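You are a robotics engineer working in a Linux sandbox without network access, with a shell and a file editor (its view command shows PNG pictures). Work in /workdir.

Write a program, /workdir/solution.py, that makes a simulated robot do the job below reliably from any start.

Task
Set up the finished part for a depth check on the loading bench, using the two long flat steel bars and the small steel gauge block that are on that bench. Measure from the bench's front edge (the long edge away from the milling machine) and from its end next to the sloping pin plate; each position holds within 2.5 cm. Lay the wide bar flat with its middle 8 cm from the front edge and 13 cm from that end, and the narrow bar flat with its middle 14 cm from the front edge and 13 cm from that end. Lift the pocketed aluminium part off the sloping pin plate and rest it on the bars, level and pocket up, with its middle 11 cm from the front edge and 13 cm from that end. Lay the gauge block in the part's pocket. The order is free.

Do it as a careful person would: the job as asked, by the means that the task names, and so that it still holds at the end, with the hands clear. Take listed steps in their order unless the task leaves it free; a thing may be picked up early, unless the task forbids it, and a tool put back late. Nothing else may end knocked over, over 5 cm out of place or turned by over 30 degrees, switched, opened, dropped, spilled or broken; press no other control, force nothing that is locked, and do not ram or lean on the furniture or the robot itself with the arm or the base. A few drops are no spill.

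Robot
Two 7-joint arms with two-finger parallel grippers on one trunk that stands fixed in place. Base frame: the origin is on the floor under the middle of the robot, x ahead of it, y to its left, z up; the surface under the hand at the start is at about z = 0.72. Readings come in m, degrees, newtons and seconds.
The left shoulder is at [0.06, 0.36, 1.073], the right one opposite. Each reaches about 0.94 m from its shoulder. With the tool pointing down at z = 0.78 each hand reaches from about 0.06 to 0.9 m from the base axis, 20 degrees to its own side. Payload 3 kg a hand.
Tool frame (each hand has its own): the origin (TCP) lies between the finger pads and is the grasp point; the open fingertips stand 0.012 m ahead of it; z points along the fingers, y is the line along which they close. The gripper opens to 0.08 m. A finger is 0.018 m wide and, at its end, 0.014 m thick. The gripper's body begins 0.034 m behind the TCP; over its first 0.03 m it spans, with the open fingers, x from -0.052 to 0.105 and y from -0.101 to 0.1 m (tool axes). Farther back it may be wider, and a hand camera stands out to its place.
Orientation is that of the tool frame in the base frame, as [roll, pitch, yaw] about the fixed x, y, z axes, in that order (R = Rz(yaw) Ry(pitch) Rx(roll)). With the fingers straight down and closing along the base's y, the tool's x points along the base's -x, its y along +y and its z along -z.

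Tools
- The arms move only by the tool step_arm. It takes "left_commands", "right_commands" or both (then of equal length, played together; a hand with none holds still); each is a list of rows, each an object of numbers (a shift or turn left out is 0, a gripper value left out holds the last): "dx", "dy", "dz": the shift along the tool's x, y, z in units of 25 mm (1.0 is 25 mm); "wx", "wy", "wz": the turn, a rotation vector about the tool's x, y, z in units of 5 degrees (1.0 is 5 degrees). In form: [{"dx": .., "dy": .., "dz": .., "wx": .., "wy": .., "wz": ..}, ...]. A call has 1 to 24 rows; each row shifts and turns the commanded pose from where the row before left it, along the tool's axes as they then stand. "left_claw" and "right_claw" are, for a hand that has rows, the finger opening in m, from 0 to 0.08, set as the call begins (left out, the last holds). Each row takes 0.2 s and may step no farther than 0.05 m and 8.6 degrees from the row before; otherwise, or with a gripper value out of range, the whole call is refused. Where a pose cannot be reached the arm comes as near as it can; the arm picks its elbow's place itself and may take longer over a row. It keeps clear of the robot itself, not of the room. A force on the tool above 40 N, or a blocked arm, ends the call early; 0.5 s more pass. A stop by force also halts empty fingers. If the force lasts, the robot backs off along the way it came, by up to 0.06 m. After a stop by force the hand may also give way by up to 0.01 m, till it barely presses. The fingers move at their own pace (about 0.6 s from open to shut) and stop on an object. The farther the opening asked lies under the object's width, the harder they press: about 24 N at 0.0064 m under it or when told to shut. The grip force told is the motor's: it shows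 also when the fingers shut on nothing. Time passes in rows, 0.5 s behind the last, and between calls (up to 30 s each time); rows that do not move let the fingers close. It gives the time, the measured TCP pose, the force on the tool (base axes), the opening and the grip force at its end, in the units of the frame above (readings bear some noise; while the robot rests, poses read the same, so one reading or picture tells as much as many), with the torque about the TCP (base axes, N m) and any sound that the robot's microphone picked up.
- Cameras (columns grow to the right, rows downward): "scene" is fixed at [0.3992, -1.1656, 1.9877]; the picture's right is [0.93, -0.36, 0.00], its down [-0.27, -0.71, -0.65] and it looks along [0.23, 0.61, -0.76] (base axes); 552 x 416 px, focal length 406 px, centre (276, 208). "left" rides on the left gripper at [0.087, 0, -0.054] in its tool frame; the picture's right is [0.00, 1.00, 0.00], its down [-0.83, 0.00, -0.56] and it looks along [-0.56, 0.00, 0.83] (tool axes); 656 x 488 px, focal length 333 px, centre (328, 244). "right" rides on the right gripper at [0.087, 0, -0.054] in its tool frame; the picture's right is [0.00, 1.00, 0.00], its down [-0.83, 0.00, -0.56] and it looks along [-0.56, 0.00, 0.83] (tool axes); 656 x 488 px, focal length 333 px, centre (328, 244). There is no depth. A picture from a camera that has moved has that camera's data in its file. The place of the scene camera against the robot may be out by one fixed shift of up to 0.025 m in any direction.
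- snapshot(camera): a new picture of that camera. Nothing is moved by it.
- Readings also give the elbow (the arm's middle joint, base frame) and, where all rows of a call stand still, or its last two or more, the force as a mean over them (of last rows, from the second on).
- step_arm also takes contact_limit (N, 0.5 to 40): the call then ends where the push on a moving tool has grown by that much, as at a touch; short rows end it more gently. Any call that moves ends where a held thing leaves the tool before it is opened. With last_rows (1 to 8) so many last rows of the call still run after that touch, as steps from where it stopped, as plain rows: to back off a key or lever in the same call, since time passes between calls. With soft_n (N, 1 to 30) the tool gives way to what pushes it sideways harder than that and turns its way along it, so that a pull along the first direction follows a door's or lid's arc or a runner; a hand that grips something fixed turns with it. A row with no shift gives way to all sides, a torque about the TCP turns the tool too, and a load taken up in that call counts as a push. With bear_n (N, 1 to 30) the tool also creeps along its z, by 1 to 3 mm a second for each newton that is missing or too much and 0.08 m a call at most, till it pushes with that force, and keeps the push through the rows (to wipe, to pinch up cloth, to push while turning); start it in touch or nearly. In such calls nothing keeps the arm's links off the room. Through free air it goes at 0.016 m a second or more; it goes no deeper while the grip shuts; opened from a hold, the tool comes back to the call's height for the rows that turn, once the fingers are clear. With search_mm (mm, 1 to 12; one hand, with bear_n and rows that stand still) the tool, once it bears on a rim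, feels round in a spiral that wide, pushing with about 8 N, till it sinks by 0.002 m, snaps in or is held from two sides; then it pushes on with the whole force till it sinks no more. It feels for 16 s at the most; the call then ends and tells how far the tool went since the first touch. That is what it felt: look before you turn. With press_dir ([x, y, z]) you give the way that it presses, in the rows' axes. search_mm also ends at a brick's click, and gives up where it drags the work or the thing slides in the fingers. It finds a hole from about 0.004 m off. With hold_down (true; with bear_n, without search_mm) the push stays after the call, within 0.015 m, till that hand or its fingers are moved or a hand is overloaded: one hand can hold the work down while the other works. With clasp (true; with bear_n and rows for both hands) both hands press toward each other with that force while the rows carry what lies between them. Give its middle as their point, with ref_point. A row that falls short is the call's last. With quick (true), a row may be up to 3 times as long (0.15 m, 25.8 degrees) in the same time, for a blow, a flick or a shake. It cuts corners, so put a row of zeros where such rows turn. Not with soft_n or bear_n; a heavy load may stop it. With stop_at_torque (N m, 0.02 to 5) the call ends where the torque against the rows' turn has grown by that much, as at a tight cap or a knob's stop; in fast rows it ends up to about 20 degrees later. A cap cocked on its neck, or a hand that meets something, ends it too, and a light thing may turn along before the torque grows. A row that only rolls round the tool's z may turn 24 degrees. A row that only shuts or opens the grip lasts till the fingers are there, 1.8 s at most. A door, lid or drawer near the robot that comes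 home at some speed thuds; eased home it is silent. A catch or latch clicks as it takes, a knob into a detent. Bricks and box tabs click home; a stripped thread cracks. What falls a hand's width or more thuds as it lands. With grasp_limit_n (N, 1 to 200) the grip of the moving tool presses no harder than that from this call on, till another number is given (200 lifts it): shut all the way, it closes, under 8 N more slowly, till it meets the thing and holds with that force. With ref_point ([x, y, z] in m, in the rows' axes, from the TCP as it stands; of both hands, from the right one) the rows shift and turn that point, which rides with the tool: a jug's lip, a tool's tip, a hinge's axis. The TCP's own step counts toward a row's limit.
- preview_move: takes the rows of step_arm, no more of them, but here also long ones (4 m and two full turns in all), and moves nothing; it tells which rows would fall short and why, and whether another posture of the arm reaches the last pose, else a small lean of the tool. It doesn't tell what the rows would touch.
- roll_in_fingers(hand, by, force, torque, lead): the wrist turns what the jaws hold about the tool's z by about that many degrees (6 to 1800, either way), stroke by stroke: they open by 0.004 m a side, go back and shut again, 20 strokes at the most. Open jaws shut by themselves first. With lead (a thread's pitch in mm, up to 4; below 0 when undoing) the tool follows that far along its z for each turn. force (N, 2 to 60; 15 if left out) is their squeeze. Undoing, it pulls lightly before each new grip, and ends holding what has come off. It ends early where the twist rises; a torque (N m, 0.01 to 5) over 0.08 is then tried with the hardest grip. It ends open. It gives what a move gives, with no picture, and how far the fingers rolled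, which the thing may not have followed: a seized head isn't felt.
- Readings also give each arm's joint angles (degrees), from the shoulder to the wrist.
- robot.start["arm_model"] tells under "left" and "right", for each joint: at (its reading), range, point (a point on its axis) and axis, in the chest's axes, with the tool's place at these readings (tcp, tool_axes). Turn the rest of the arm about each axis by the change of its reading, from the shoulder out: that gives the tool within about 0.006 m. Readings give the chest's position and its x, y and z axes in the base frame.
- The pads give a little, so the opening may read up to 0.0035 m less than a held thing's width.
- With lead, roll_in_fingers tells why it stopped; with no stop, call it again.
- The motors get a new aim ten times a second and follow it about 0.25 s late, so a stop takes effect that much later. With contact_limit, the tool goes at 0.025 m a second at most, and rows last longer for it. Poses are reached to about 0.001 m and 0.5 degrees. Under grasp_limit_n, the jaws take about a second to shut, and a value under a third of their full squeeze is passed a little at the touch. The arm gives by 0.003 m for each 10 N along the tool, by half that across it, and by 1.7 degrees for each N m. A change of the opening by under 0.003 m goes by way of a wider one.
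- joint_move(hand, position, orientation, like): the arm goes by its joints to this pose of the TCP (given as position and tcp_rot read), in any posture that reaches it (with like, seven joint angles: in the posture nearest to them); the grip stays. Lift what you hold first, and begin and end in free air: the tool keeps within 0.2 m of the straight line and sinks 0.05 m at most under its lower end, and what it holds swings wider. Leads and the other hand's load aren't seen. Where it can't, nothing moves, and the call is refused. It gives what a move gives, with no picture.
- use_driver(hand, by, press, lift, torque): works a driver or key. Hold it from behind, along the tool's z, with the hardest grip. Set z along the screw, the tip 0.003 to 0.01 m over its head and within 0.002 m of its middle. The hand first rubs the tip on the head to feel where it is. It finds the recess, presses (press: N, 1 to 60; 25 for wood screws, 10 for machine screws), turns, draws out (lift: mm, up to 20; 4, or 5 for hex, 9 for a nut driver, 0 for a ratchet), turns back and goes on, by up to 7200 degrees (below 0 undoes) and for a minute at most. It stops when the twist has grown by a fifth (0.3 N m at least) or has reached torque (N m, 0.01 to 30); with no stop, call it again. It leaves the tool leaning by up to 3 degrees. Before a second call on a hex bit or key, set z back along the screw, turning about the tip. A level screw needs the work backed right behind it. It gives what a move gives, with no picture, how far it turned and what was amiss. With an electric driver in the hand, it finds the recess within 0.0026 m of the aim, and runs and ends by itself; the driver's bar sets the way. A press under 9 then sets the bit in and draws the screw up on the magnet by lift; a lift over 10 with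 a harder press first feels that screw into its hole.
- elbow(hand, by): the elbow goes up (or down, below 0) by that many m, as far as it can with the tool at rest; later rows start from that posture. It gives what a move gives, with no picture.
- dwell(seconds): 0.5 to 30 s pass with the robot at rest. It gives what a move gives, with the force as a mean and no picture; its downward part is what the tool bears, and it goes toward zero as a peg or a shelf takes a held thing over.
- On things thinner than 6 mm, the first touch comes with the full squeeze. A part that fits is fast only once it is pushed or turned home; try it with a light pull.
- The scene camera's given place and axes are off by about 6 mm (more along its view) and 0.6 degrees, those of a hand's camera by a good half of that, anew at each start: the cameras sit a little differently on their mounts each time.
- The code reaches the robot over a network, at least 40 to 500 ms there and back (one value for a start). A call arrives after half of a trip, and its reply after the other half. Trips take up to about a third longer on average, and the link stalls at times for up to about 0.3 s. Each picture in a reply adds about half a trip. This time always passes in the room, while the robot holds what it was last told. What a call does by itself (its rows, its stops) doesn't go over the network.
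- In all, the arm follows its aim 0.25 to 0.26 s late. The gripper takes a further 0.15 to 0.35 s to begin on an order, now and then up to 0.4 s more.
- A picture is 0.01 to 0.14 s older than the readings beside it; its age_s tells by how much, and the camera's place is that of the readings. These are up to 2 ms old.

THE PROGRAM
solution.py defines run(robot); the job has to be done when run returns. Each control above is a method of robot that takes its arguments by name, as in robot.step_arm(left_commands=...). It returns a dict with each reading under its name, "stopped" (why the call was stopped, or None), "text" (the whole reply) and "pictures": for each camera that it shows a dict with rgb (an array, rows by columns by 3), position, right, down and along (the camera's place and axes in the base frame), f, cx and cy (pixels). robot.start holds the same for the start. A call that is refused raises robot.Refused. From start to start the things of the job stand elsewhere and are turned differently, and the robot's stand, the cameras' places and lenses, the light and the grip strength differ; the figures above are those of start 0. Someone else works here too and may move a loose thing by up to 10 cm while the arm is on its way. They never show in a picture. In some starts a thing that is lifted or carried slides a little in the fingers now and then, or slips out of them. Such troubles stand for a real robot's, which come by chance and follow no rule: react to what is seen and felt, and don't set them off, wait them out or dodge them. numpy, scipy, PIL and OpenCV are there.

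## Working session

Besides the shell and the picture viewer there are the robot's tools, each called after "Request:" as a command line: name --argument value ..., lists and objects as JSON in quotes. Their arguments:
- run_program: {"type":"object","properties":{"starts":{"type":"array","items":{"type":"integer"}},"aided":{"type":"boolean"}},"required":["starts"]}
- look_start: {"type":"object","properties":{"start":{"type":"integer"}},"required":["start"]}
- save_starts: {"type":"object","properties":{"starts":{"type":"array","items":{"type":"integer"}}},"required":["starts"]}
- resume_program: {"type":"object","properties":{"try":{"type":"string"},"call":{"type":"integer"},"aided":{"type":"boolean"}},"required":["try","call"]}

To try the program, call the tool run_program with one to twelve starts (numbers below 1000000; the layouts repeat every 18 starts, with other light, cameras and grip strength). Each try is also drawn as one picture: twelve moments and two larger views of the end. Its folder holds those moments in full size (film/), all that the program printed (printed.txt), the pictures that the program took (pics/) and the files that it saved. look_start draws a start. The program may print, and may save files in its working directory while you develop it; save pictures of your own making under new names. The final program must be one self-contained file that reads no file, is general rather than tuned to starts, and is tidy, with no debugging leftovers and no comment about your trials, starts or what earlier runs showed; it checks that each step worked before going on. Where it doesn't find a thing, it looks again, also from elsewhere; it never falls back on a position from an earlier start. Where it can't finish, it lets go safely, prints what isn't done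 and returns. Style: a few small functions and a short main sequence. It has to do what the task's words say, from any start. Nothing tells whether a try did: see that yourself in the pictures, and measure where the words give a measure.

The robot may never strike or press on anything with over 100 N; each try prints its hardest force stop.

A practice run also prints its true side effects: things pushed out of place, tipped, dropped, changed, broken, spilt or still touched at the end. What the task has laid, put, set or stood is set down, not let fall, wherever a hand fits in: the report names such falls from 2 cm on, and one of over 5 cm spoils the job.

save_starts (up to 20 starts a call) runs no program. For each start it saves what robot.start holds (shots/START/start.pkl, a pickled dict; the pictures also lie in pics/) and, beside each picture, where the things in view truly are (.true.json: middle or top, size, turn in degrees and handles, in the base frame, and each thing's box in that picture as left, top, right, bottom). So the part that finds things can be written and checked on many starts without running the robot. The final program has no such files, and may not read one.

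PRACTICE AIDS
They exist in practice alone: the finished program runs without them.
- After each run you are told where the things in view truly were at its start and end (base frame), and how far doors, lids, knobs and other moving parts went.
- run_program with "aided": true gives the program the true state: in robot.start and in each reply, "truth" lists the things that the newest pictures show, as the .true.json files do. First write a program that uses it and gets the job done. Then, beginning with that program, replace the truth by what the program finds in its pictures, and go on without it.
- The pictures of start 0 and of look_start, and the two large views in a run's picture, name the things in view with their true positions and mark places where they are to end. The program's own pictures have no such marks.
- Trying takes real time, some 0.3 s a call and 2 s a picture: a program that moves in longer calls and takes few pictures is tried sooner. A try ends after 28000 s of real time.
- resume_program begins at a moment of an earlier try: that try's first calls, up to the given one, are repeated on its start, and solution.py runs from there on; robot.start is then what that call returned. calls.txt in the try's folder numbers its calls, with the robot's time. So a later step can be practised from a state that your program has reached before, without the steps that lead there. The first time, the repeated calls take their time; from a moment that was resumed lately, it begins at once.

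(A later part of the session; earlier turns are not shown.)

View /workdir/v/m_scene0.png

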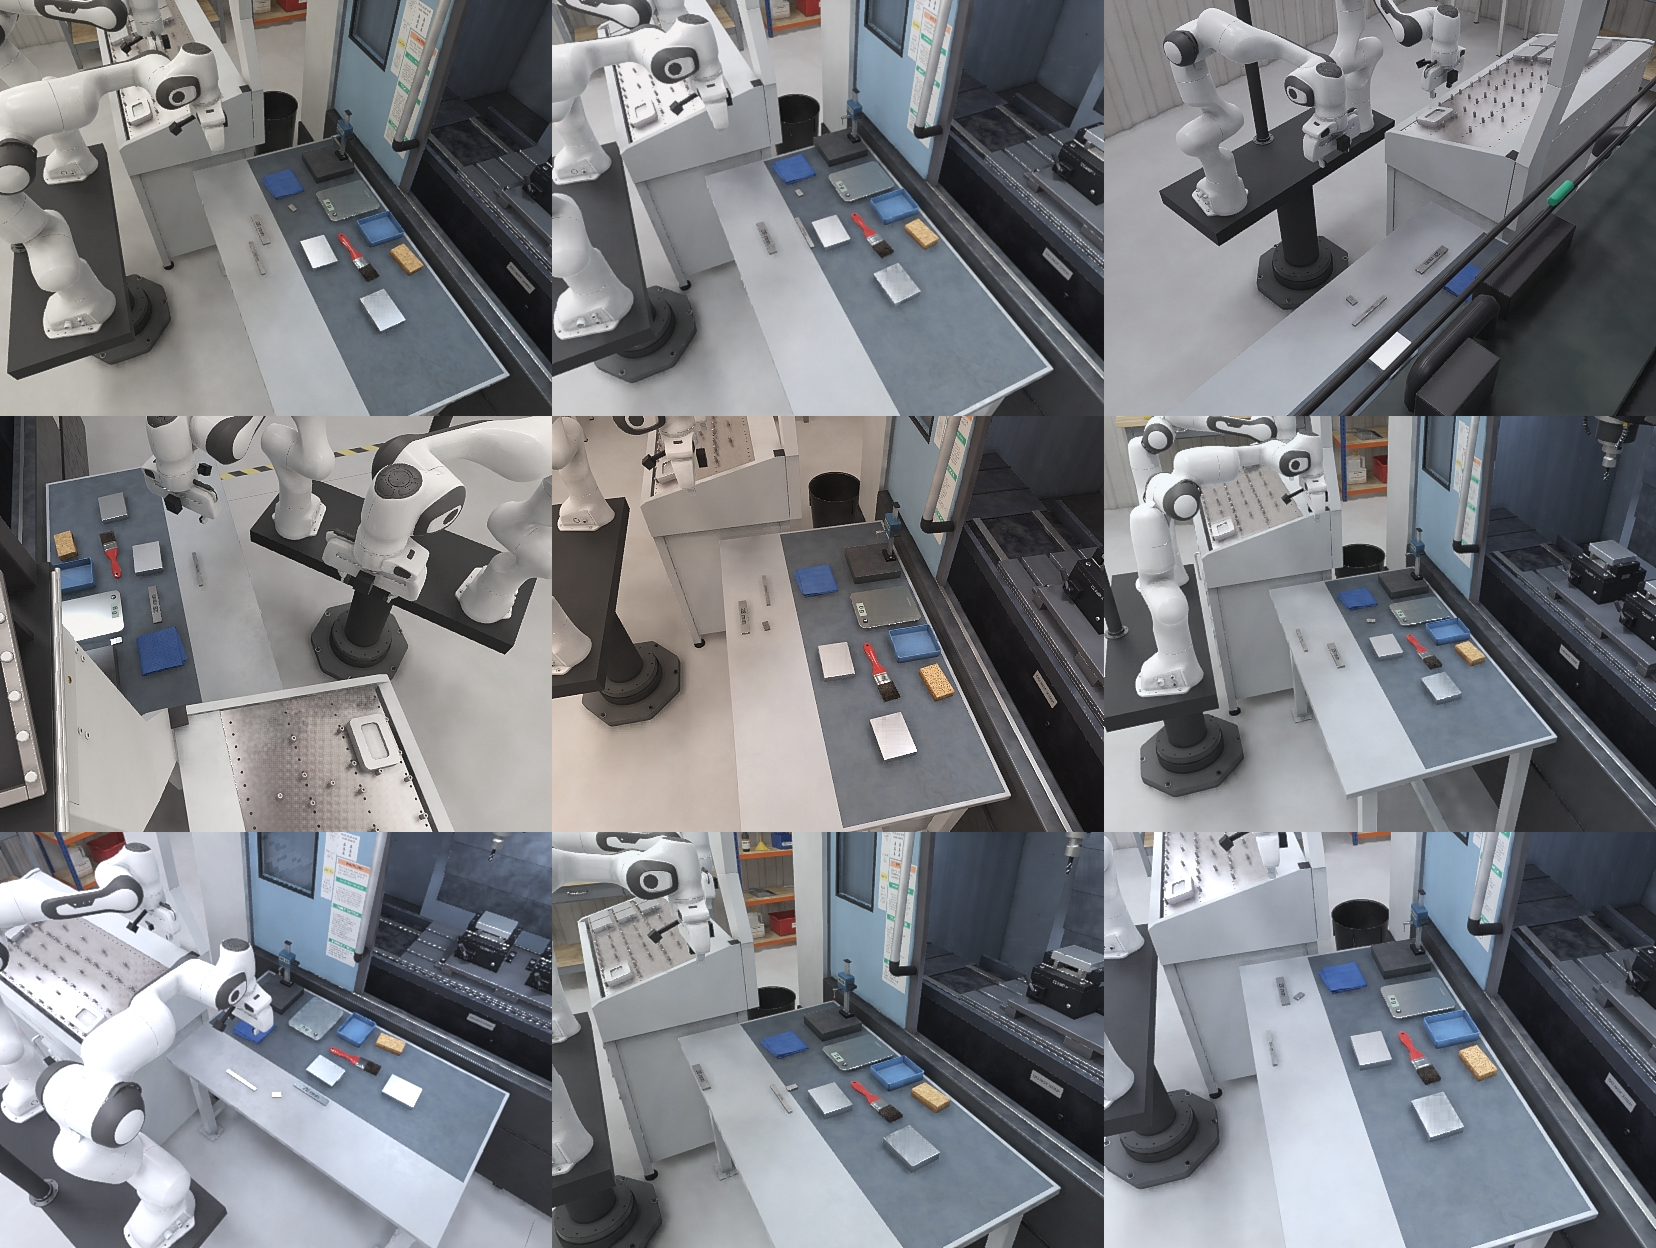

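View /workdir/v/m_scene1.png

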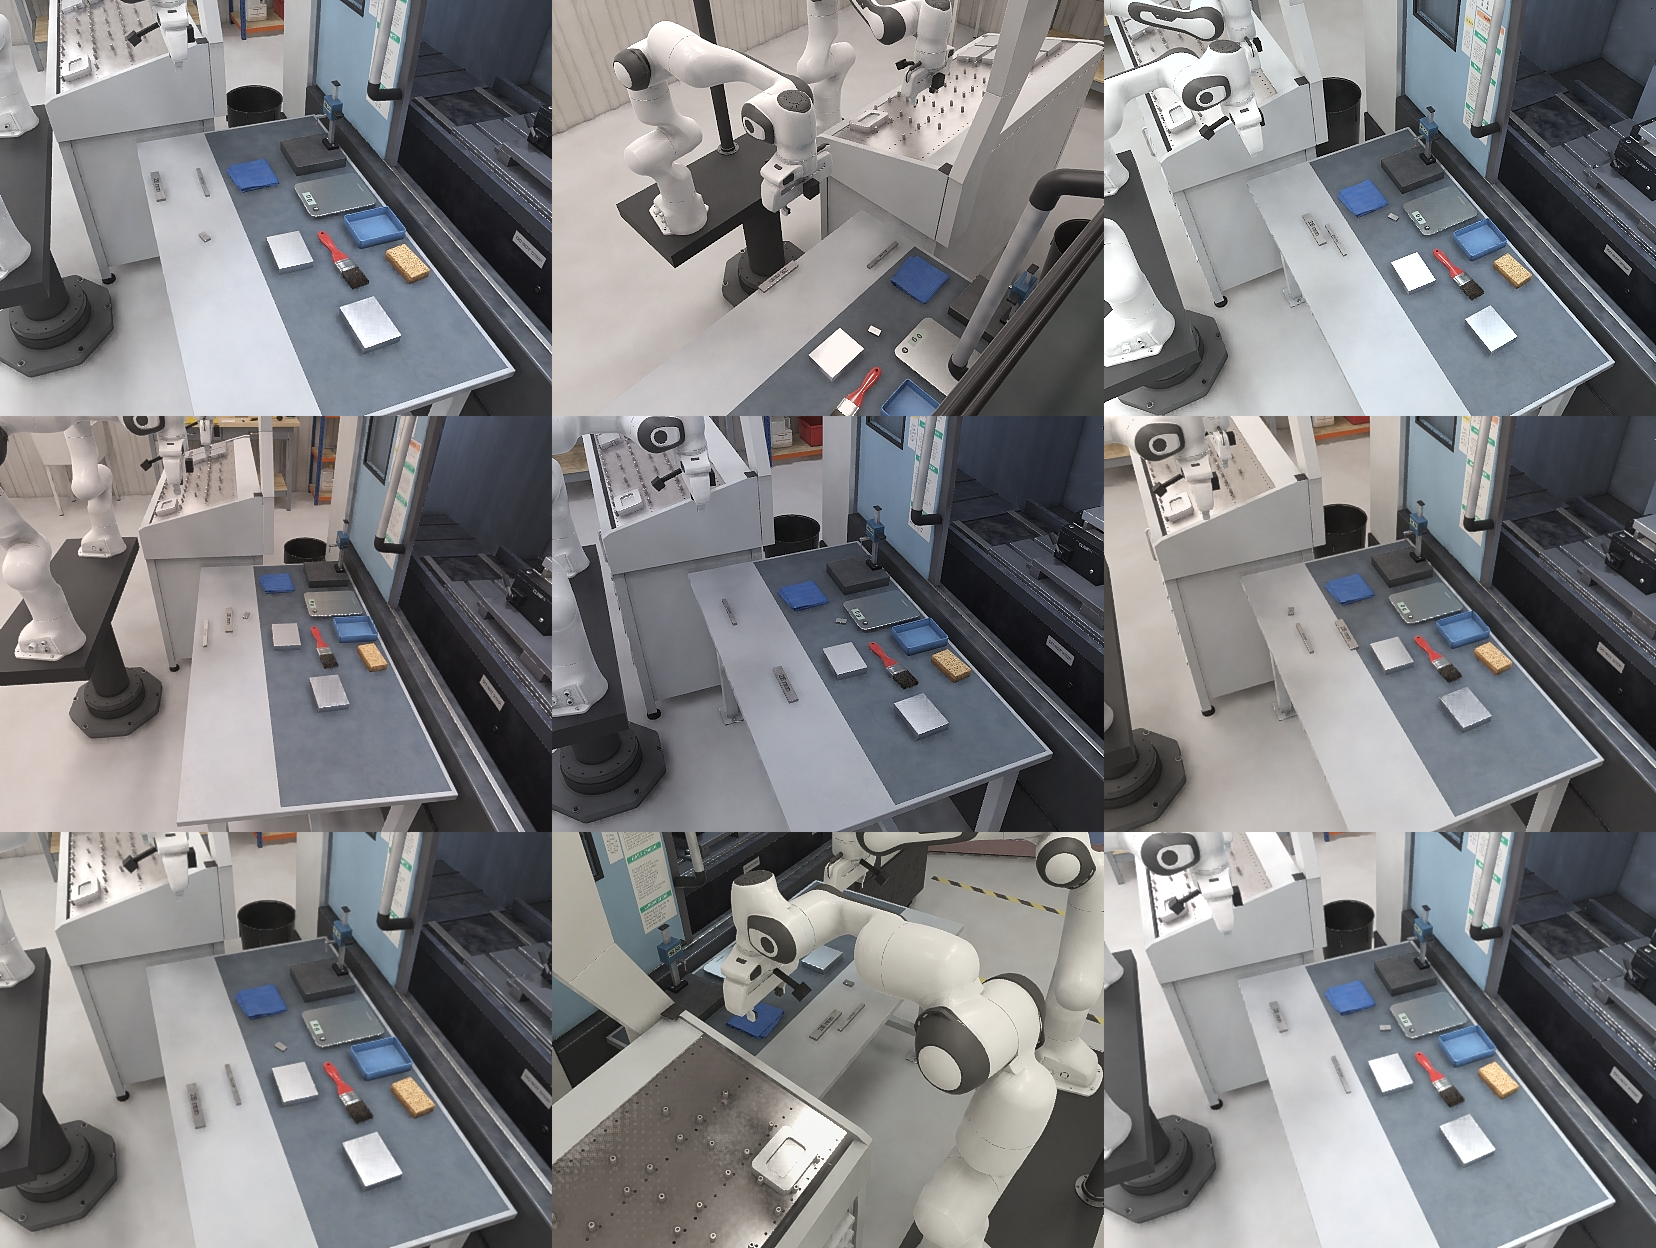

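View /workdir/v/m_right0.png

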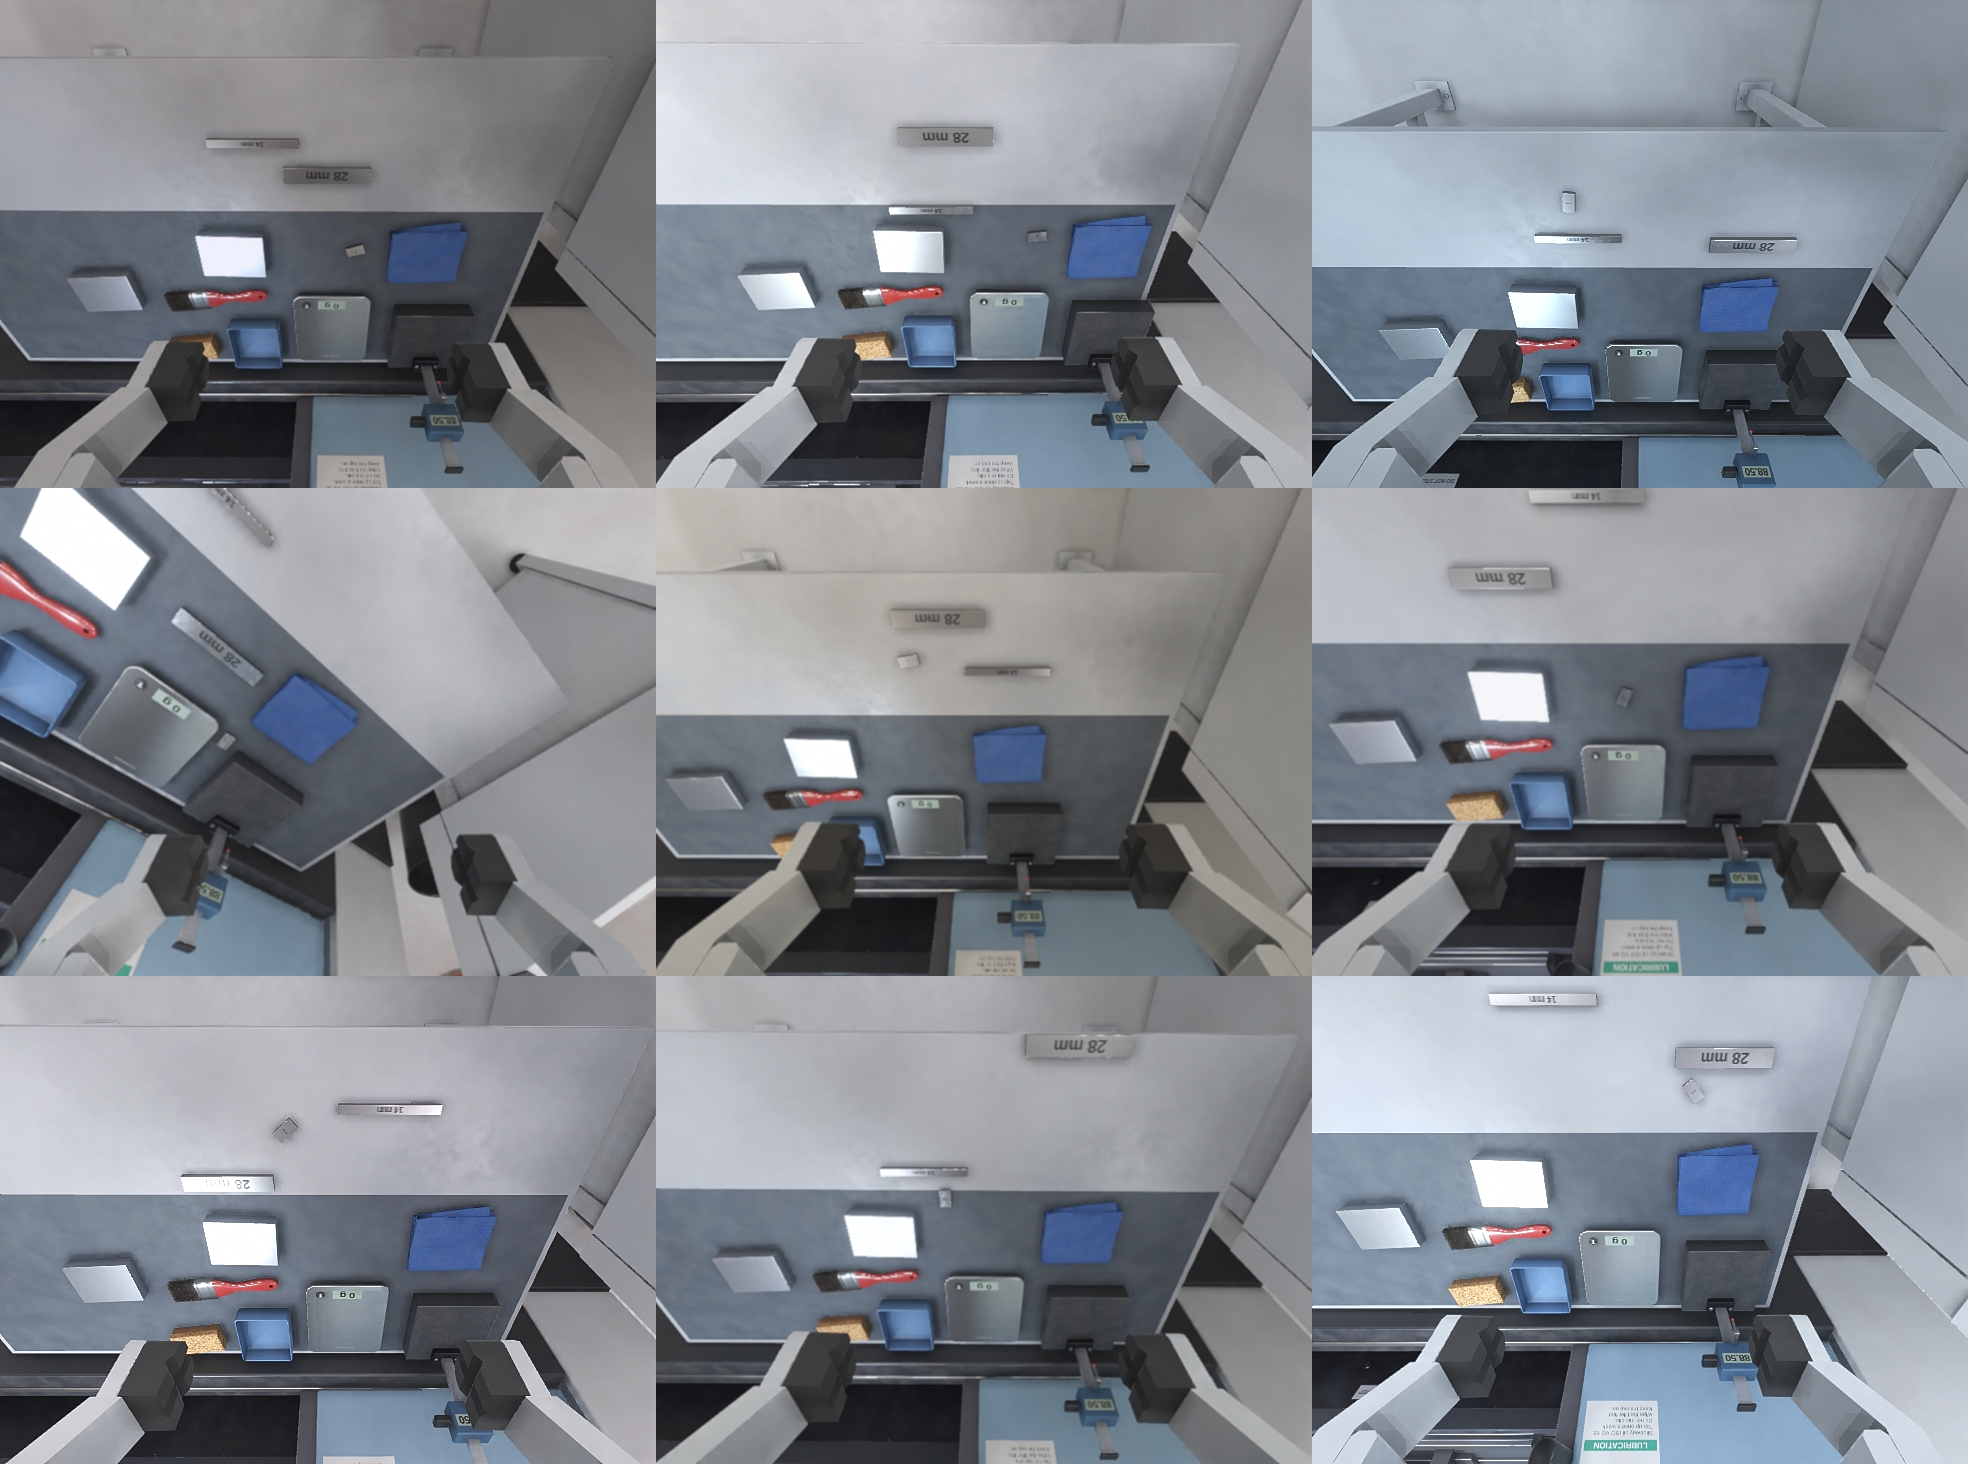

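View /workdir/v/m_right1.png

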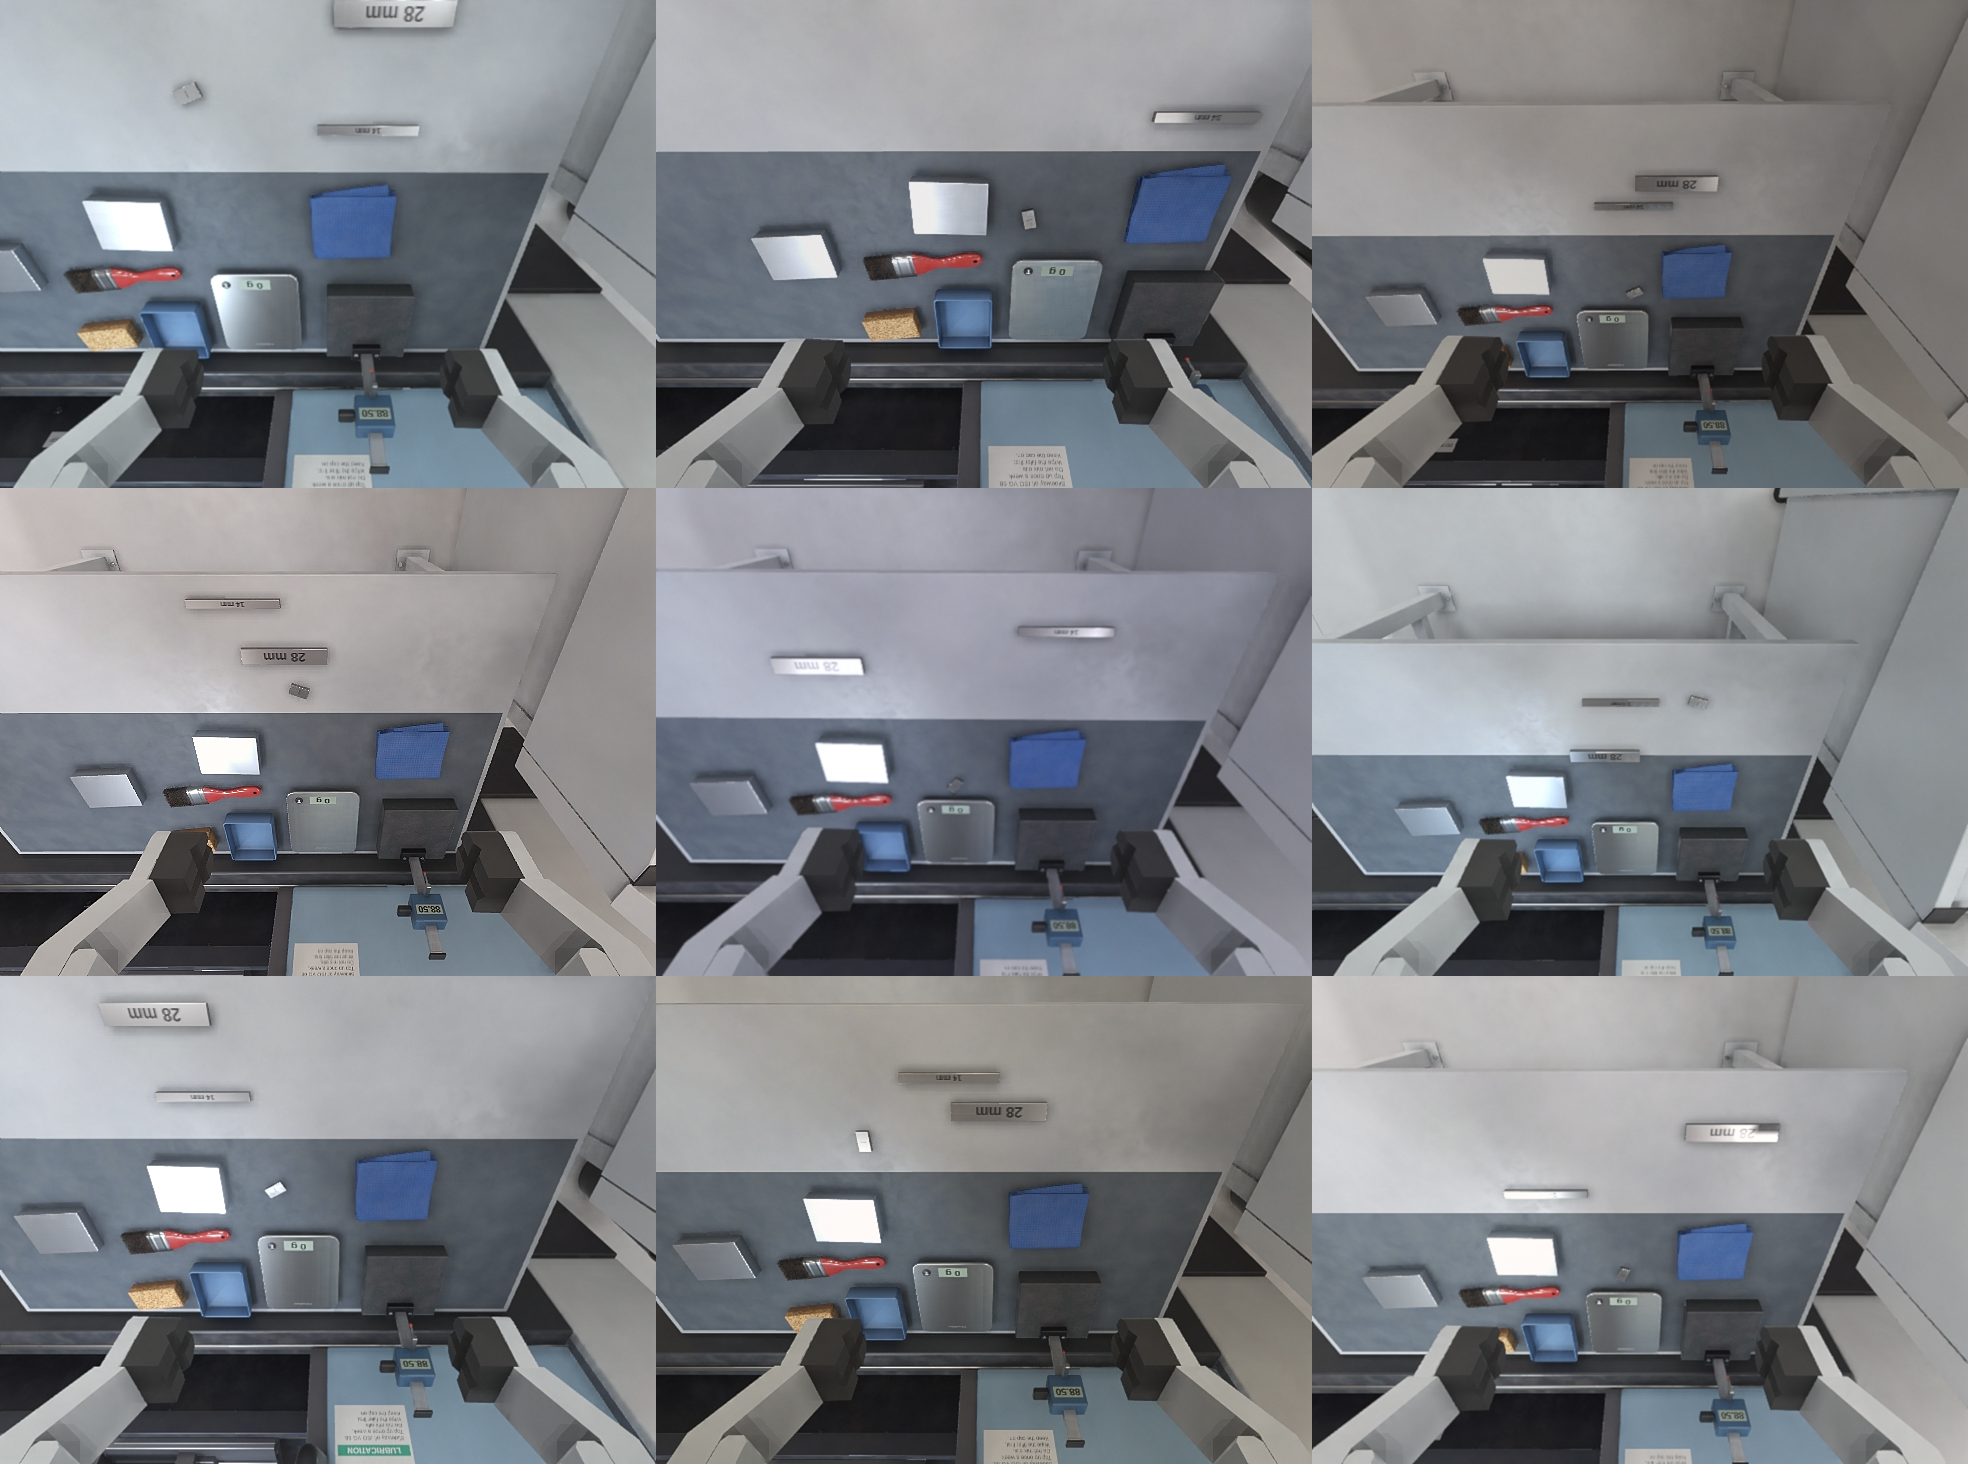

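View /workdir/v/m_left0.png

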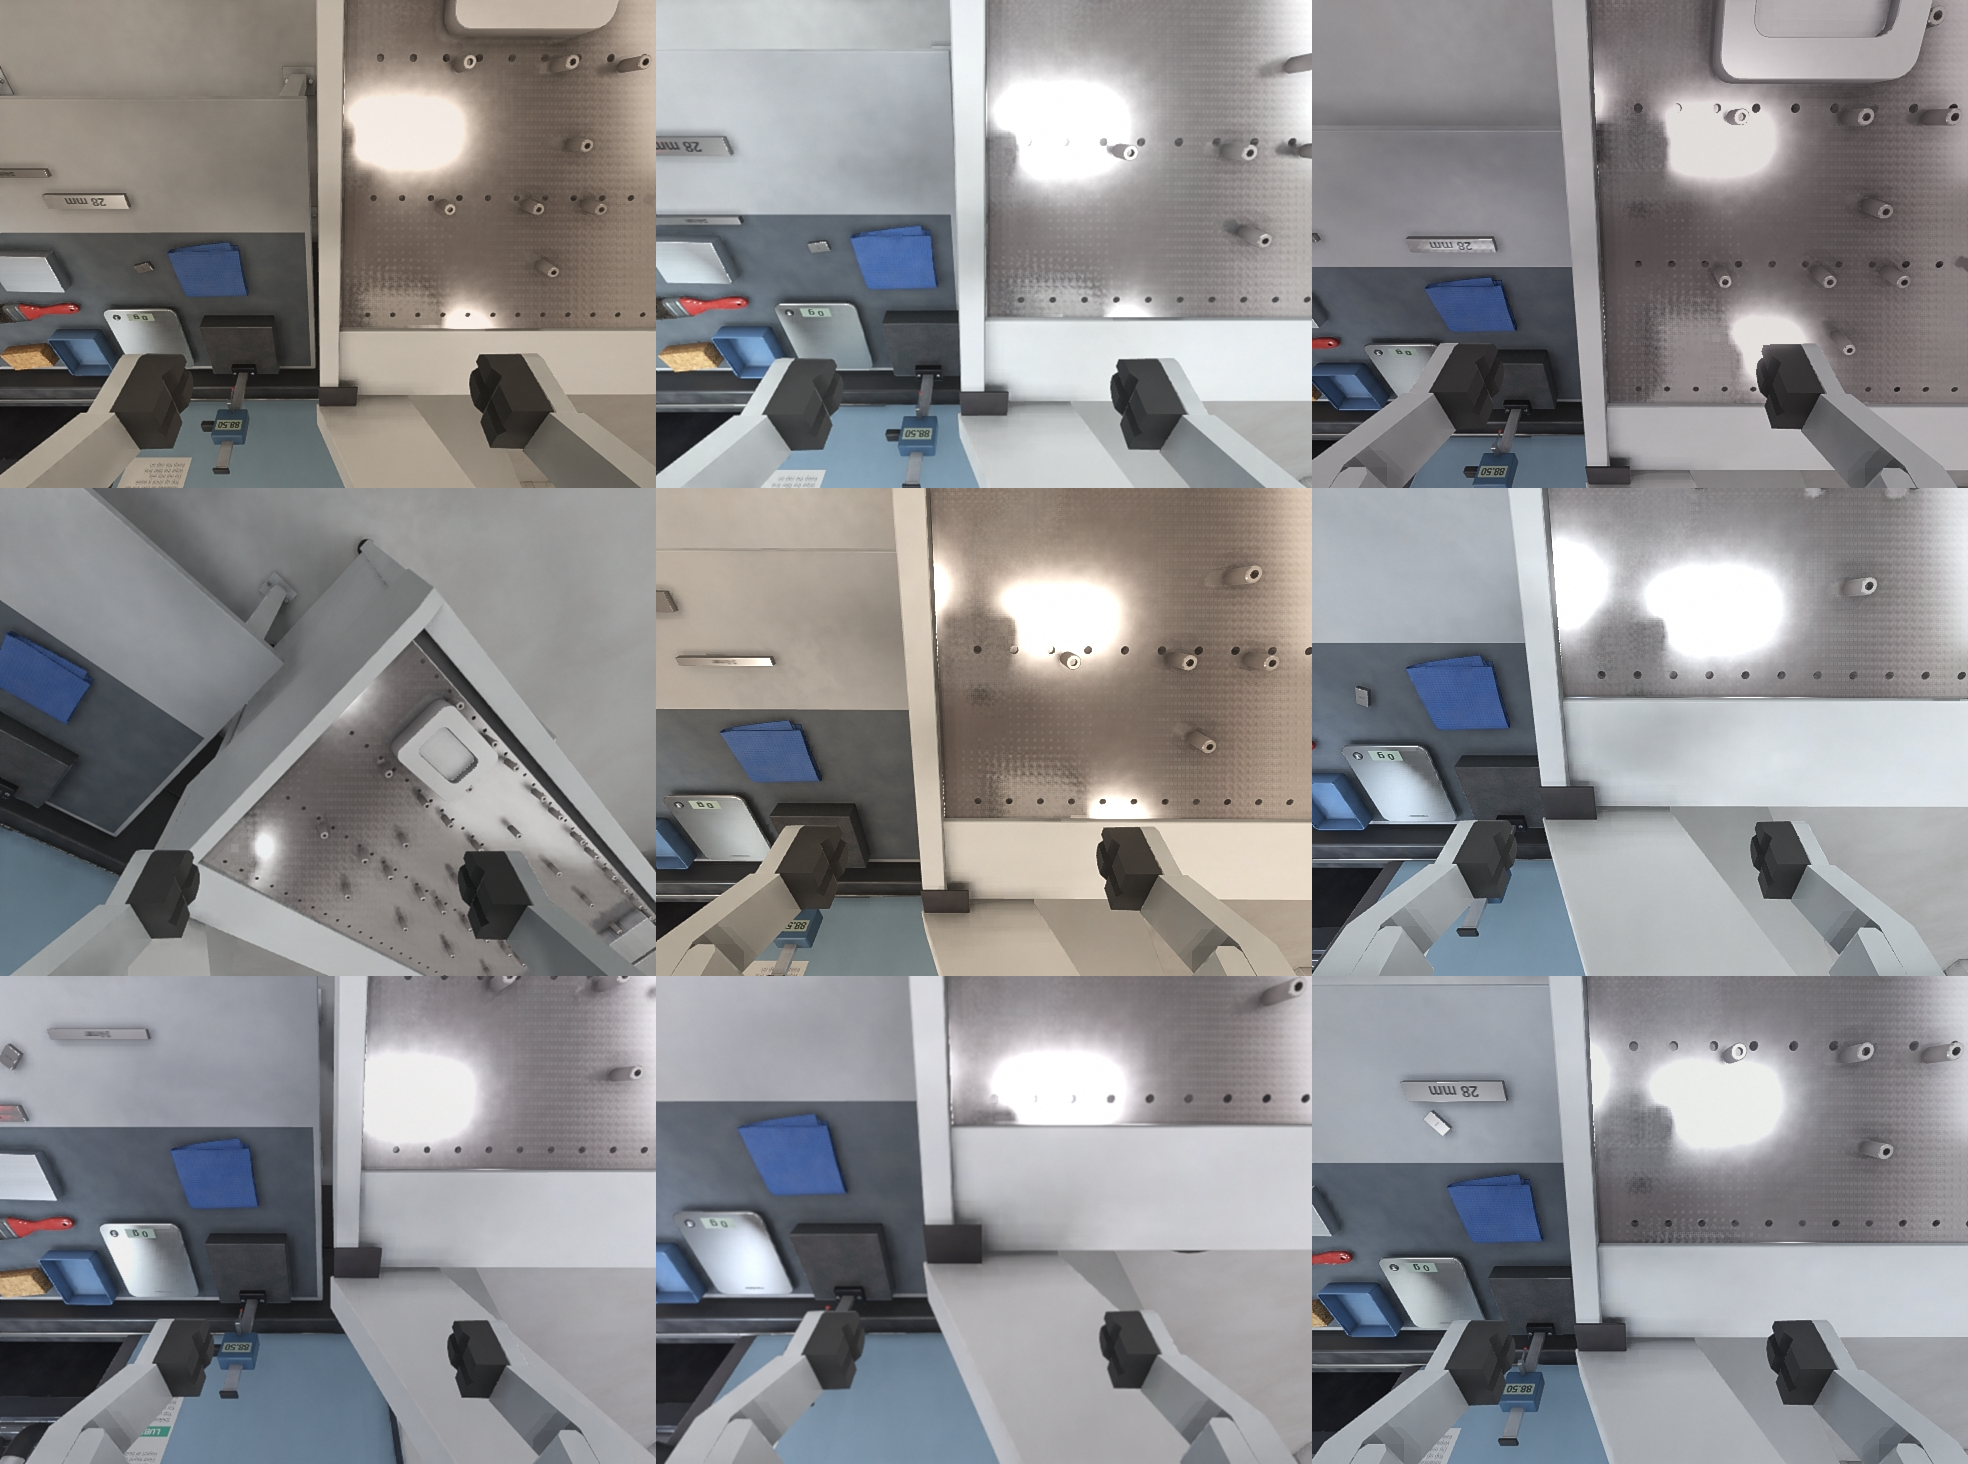

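```bash
mkdir -p /workdir/dev && cd /workdir && cat > dev/lib0.py <<'EOF'
import numpy as np, cv2, pickle, time
from scipy.spatial.transform import Rotation as Rot

class Arm:
    def __init__(s, robot, side):
        s.robot, s.side, s.last = robot, side, robot.start
    @property
    def pos(s): return np.array(s.last[s.side+'_position'], float)
    @property
    def rot(s): return Rot.from_euler('xyz', s.last[s.side+'_tcp_rot'], degrees=True).as_matrix()
    def rows(s, p, R, step=0.04, turn=7.0):
        p0, R0 = s.pos, s.rot
        rv = Rot.from_matrix(R0.T @ R).as_rotvec()
        n = int(max(1, np.ceil(np.linalg.norm(p-p0)/step), np.ceil(np.degrees(np.linalg.norm(rv))/turn)))
        out=[]
        for i in range(n):
            Ri = R0 @ Rot.from_rotvec(rv*i/n).as_matrix()
            d = Ri.T @ (p-p0)/n/0.025
            w = np.degrees(rv)/n/5
            out.append(dict(zip(('dx','dy','dz','wx','wy','wz'), map(float, [*d,*w]))))
        return out
    def step(s, rows, claw=None, **kw):
        a={s.side+'_commands':rows}
        if claw is not None: a[s.side+'_claw']=claw
        s.last = s.robot.step_arm(**a, **kw)
        return s.last
    def move(s, p, R=None, claw=None, step=0.04, turn=7.0, **kw):
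        p=np.array(p,float); R = s.rot if R is None else R
        rows=s.rows(p,R,step,turn)
        for i in range(0,len(rows),24):
            s.step(rows[i:i+24], claw, **kw)
            if s.last['stopped']: break
        print(s.side,'move',np.round(p,4),'->',s.pos,'rot err',round(np.degrees(Rot.from_matrix(s.rot.T@R).magnitude()),2),s.last['stopped'],s.last[s.side+'_contact_force'],s.last[s.side+'_ft_torque'],s.last[s.side+'_opening'],s.last[s.side+'_grasp_force'],s.last[s.side+'_joint angles'])
        return s.last
    def preview(s,p,R):
        return s.robot.preview_move(**{s.side+'_commands':s.rows(np.array(p,float),R,0.1,20)})

def down(yaw=0, pitch=0, roll=0):
    """tool down; yaw about z; pitch>0 leans fingers toward the way the camera looks"""
    return Rot.from_euler('z',yaw,degrees=True).as_matrix() @ Rot.from_euler('y',-pitch,degrees=True).as_matrix() @ Rot.from_euler('x',roll,degrees=True).as_matrix() @ np.diag([-1.,1,-1])
N=[0]
def snap(robot, cam, name=None):
    r=robot.snapshot(camera=cam)
    p=r['pictures'][cam]
    N[0]+=1
    pickle.dump({'pic':p,'truth':r.get('truth')},open(f'{name or "s%02d"%N[0]}_{cam}.pkl','wb'))
    return p
EOF
cat > dev/e1.py <<'EOF'
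def run(robot):
    print(robot.start.get('truth'))
    L=Arm(robot,'left')
    print(L.preview([0.3,0.373,1.15],down(0,0)))
    r=L.move([0.33,0.373,1.15],down(0,0))
    print({k:v for k,v in r.items() if k!='pictures'}, list(r.get('pictures',{})))
    snap(robot,'left')
    L.move([0.34,0.373,1.05],down(0,0)); snap(robot,'left')
    L.move([0.42,0.373,1.10],down(0,-20)); snap(robot,'left')
    L.move([0.366,0.36,1.08],down(90,0)); snap(robot,'left'); snap(robot,'scene')
    L.move([0.366,0.25,1.12],down(90,15)); snap(robot,'left')
    print(L.preview([1.1,0.373,1.15],down(0,0)))
    print(L.preview([0.2,0.373,0.96],down(0,14)))
EOF
cat dev/lib0.py dev/e1.py > solution.py
```

```text
(no output)
```

Request:
run_program --starts '[0]' --aided true

```text
start 0: the program ran to its end; ended at 12 s after 14 calls; force stops 0; side effects: none; picture: runs/002_start0/film.png
truly, at the start (base frame, m): steel parallel middle [0.687, -0.234, 0.725], turned -90.0 degrees; loading bench top top [0.86, -0.42, 0.72], turned -90.0 degrees; steel parallel middle [0.632, -0.355, 0.725], turned -90.0 degrees; milled part middle [0.366, 0.373, 0.946], turned -90.0 degrees; gauge block middle [0.845, -0.178, 0.724], turned -164.0 degrees
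truly, at the end (base frame, m): steel parallel middle [0.687, -0.234, 0.725], turned -90.0 degrees; loading bench top top [0.86, -0.42, 0.72], turned -90.0 degrees; steel parallel middle [0.632, -0.355, 0.725], turned -90.0 degrees; milled part middle [0.366, 0.373, 0.946], turned -90.0 degrees; gauge block middle [0.845, -0.178, 0.724], turned -164.0 degrees
truly, parts that move: first stand drawer slides from 0 (shut) to 340 (open) mm: 0 at the start, 0 to 0 on the way, 0 at the end
-21.3, -4.8, 133.9, -2.2, 87.4, 0.1]
left move [0.366 0.36  1.08 ] -> [0.365  0.3599 1.0788] rot err 0.45 None [0.1, 0.7, -0.6] [-0.04, 0.01, 0.02] 0.0801 0.1 [-13.4, -46.9, 11.8, 157.6, 9.5, 69.0, 81.7]
left move [0.366 0.25  1.12 ] -> [0.3667 0.2504 1.1209] rot err 0.44 None [0.3, -0.3, -1.3] [-0.03, 0.0, 0.0] 0.0801 0.0 [-10.6, -45.7, 31.1, 146.5, 6.8, 77.7, 99.8]
{'stopped': None, 'text': 'left hand would fall short: row 6, 7, 8 (row 6: the arm is stretched; short by 0.092 m and 12.0 degrees; no clear posture reaches the last pose from here)', 'left hand would fall short': 'row 6, 7, 8 (row 6: the arm is stretched; short by 0.092 m and 12.0 degrees; no clear posture reaches the last pose from here)', 'truth': [{'name': 'steel parallel', 'centre': [0.687, -0.234, 0.725], 'size': [0.15, 0.028, 0.01], 'yaw': -90.0, 'tilt': 0, 'foot_top_z': [0.72, 0.73]}, {'name': 'loading bench top', 'top': [0.86, -0.42, 0.72], 'size': [1.16, 0.66], 'yaw': -90.0}, {'name': 'steel parallel', 'centre': [0.632, -0.355, 0.725], 'size': [0.15, 0.014, 0.01], 'yaw': -90.0, 'tilt': 0, 'foot_top_z': [0.72, 0.73]}, {'name': 'milled part', 'centre': [0.366, 0.373, 0.946], 'size': [0.125, 0.096, 0.025], 'yaw': -90.0, 'tilt': 14, 'foot_top_z': [0.922, 0.97]}, {'name': 'gauge block', 'centre': [0.845, -0.178, 0.724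], 'size': [0.02, 0.035, 0.009], 'yaw': -164.0, 'tilt': 0, 'foot_top_z': [0.72, 0.729]}], 'pictures': {}}
{'stopped': None, 'text': 'left hand would fall short: row 3, 4, 5 (row 3: joint 2, 4 at its end (1 is at the shoulder); short by 0.022 m and 7.0 degrees; no clear posture reaches the last pose from here)', 'left hand would fall short': 'row 3, 4, 5 (row 3: joint 2, 4 at its end (1 is at the shoulder); short by 0.022 m and 7.0 degrees; no clear posture reaches the last pose from here)', 'truth': [{'name': 'steel parallel', 'centre': [0.687, -0.234, 0.725], 'size': [0.15, 0.028, 0.01], 'yaw': -90.0, 'tilt': 0, 'foot_top_z': [0.72, 0.73]}, {'name': 'loading bench top', 'top': [0.86, -0.42, 0.72], 'size': [1.16, 0.66], 'yaw': -90.0}, {'name': 'steel parallel', 'centre': [0.632, -0.355, 0.725], 'size': [0.15, 0.014, 0.01], 'yaw': -90.0, 'tilt': 0, 'foot_top_z': [0.72, 0.73]}, {'name': 'milled part', 'centre': [0.366, 0.373, 0.946], 'size': [0.125, 0.096, 0.025], 'yaw': -90.0, 'tilt': 14, 'foot_top_z': [0.922, 0.97]}, {'name': 'gauge block', 'centre': [0.845, -0.178, 0.724], 'size': [0.02, 0.035, 0.009], 'yaw': -164.0, 'tilt': 0, 'foot_top_z': [0.72, 0.729]}], 'pictures': {}}
```

```bash
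cd /workdir/runs/002_start0; ls . pics; cut -c1-900 printed.txt | head -8; cat calls.txt | cut -c1-200; python3 -c "
import pickle,glob,numpy as np
from PIL import Image
fs=sorted(glob.glob('*_left.pkl'))
M=Image.new('RGB',(656*3,488*2))
for k,f in enumerate(fs):
    M.paste(Image.fromarray(pickle.load(open(f,'rb'))['pic']['rgb']),((k%3)*656,(k//3)*488))
M.paste(Image.fromarray(pickle.load(open(glob.glob('*scene.pkl')[0],'rb'))['pic']['rgb']),(656*2,488))
M.save('/workdir/v/a.png')"
```

```text
.:
calls.txt
film
film.png
pics
printed.txt
s01_left.pkl
s02_left.pkl
s03_left.pkl
s04_left.pkl
s05_scene.pkl
s06_left.pkl
solution.py

pics:
000_left.json
000_left.png
000_right.json
000_right.png
000_scene.json
000_scene.png
003_left.json
003_left.png
005_left.json
005_left.png
008_left.json
008_left.png
010_left.json
010_left.png
011_scene.json
011_scene.png
013_left.json
013_left.png
[{'name': 'steel parallel', 'centre': [0.687, -0.234, 0.725], 'size': [0.15, 0.028, 0.01], 'yaw': -90.0, 'tilt': 0, 'foot_top_z': [0.72, 0.73]}, {'name': 'loading bench top', 'top': [0.86, -0.42, 0.72], 'size': [1.16, 0.66], 'yaw': -90.0}, {'name': 'steel parallel', 'centre': [0.632, -0.355, 0.725], 'size': [0.15, 0.014, 0.01], 'yaw': -90.0, 'tilt': 0, 'foot_top_z': [0.72, 0.73]}, {'name': 'milled part', 'centre': [0.366, 0.373, 0.946], 'size': [0.125, 0.096, 0.025], 'yaw': -90.0, 'tilt': 14, 'foot_top_z': [0.922, 0.97]}, {'name': 'gauge block', 'centre': [0.845, -0.178, 0.724], 'size': [0.02, 0.035, 0.009], 'yaw': -164.0, 'tilt': 0, 'foot_top_z': [0.72, 0.729]}]
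{'stopped': None, 'text': 'every row is in reach', 'every row is in reach': '', 'truth': [{'name': 'steel parallel', 'centre': [0.687, -0.234, 0.725], 'size': [0.15, 0.028, 0.01], 'yaw': -90.0, 'tilt': 0, 'foot_top_z': [0.72, 0.73]}, {'name': 'loading bench top', 'top': [0.86, -0.42, 0.72], 'size': [1.16, 0.66], 'yaw': -90.0}, {'name': 'steel parallel', 'centre': [0.632, -0.355, 0.725], 'size': [0.15, 0.014, 0.01], 'yaw': -90.0, 'tilt': 0, 'foot_top_z': [0.72, 0.73]}, {'name': 'milled part', 'centre': [0.366, 0.373, 0.946], 'size': [0.125, 0.096, 0.025], 'yaw': -90.0, 'tilt': 14, 'foot_top_z': [0.922, 0.97]}, {'name': 'gauge block', 'centre': [0.845, -0.178, 0.724], 'size': [0.02, 0.035, 0.009], 'yaw': -164.0, 'tilt': 0, 'foot_top_z': [0.72, 0.729]}], 'pictures': {}}
left move [0.33  0.373 1.15 ] -> [0.3291 0.3739 1.1503] rot err 0.25 None [-0.1, 0.1, -0.1] [0.03, 0.02, -0.04] 0.0801 0.0 [2.7, -54.9, -4.1, 151.9, -3.2, 82.9, 0.7]
{'stopped': None, 'text': "time_s: 2.1\nleft_position: [0.3291, 0.3739, 1.1503]\nleft_tcp_rot: [-179.8, 0.1, 179.9]\nleft_contact_force: [-0.1, 0.1, -0.1]\nleft_ft_torque: [0.03, 0.02, -0.04]\nleft_opening: 0.0801\nleft_grasp_force: 0.0\nleft_joint angles: [2.7, -54.9, -4.1, 151.9, -3.2, 82.9, 0.7]\nleft_elbow: [-0.1525, 0.3754, 1.3211]\nright_position: [0.5516, -0.2299, 1.2056]\nright_tcp_rot: [180.0, 0.0, 180.0]\nright_contact_force: [0.2, -0.2, -0.4]\nright_ft_torque: [-0.01, 0.01, -0.02]\nright_opening: 0.0801\nright_grasp_force: 0.1\nright_joint angles: [8.9, -9.8, 5.4, 109.7, 0.9, 80.0, 14.1]\nright_elbow: [0.0875, -0.3498, 1.3965]\nleft joints allow a turn about the tool's z of: [270.0, -190.0]\nchest position: [0.0001, -0.0, 1.073]\nchest axes: [[1.0, 0.0, -0.0002], [0.0, 1.0, 0.0001], [0.0002, -0.0001, 1.0]]", 'time_s': 2.1, 'left_position':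 [0.3291, 0.3739, 1.1503], 'left_tcp_r
left move [0.34  0.373 1.05 ] -> [0.3408 0.3725 1.0498] rot err 0.1 None [-1.1, 0.1, 0.2] [0.0, 0.0, 0.02] 0.0801 0.0 [2.3, -50.5, -4.7, 164.4, -4.0, 66.2, 0.9]
left move [0.42  0.373 1.1  ] -> [0.4206 0.3734 1.1009] rot err 0.38 None [0.2, -0.2, -0.6] [0.01, 0.06, -0.04] 0.0801 0.1 [3.8, -21.3, -4.8, 133.9, -2.2, 87.4, 0.1]
left move [0.366 0.36  1.08 ] -> [0.365  0.3599 1.0788] rot err 0.45 None [0.1, 0.7, -0.6] [-0.04, 0.01, 0.02] 0.0801 0.1 [-13.4, -46.9, 11.8, 157.6, 9.5, 69.0, 81.7]
left move [0.366 0.25  1.12 ] -> [0.3667 0.2504 1.1209] rot err 0.44 None [0.3, -0.3, -1.3] [-0.03, 0.0, 0.0] 0.0801 0.0 [-10.6, -45.7, 31.1, 146.5, 6.8, 77.7, 99.8]
1 0.1 s preview_move
2 2.1 s step_arm
3 2.3 s snapshot
4 3.7 s step_arm
5 3.9 s snapshot
6 5.3 s step_arm
7 5.5 s snapshot
8 9.2 s step_arm
9 9.4 s snapshot
10 9.7 s snapshot
11 11.1 s step_arm
12 11.3 s snapshot
13 11.6 s preview_move
14 11.8 s preview_move
```

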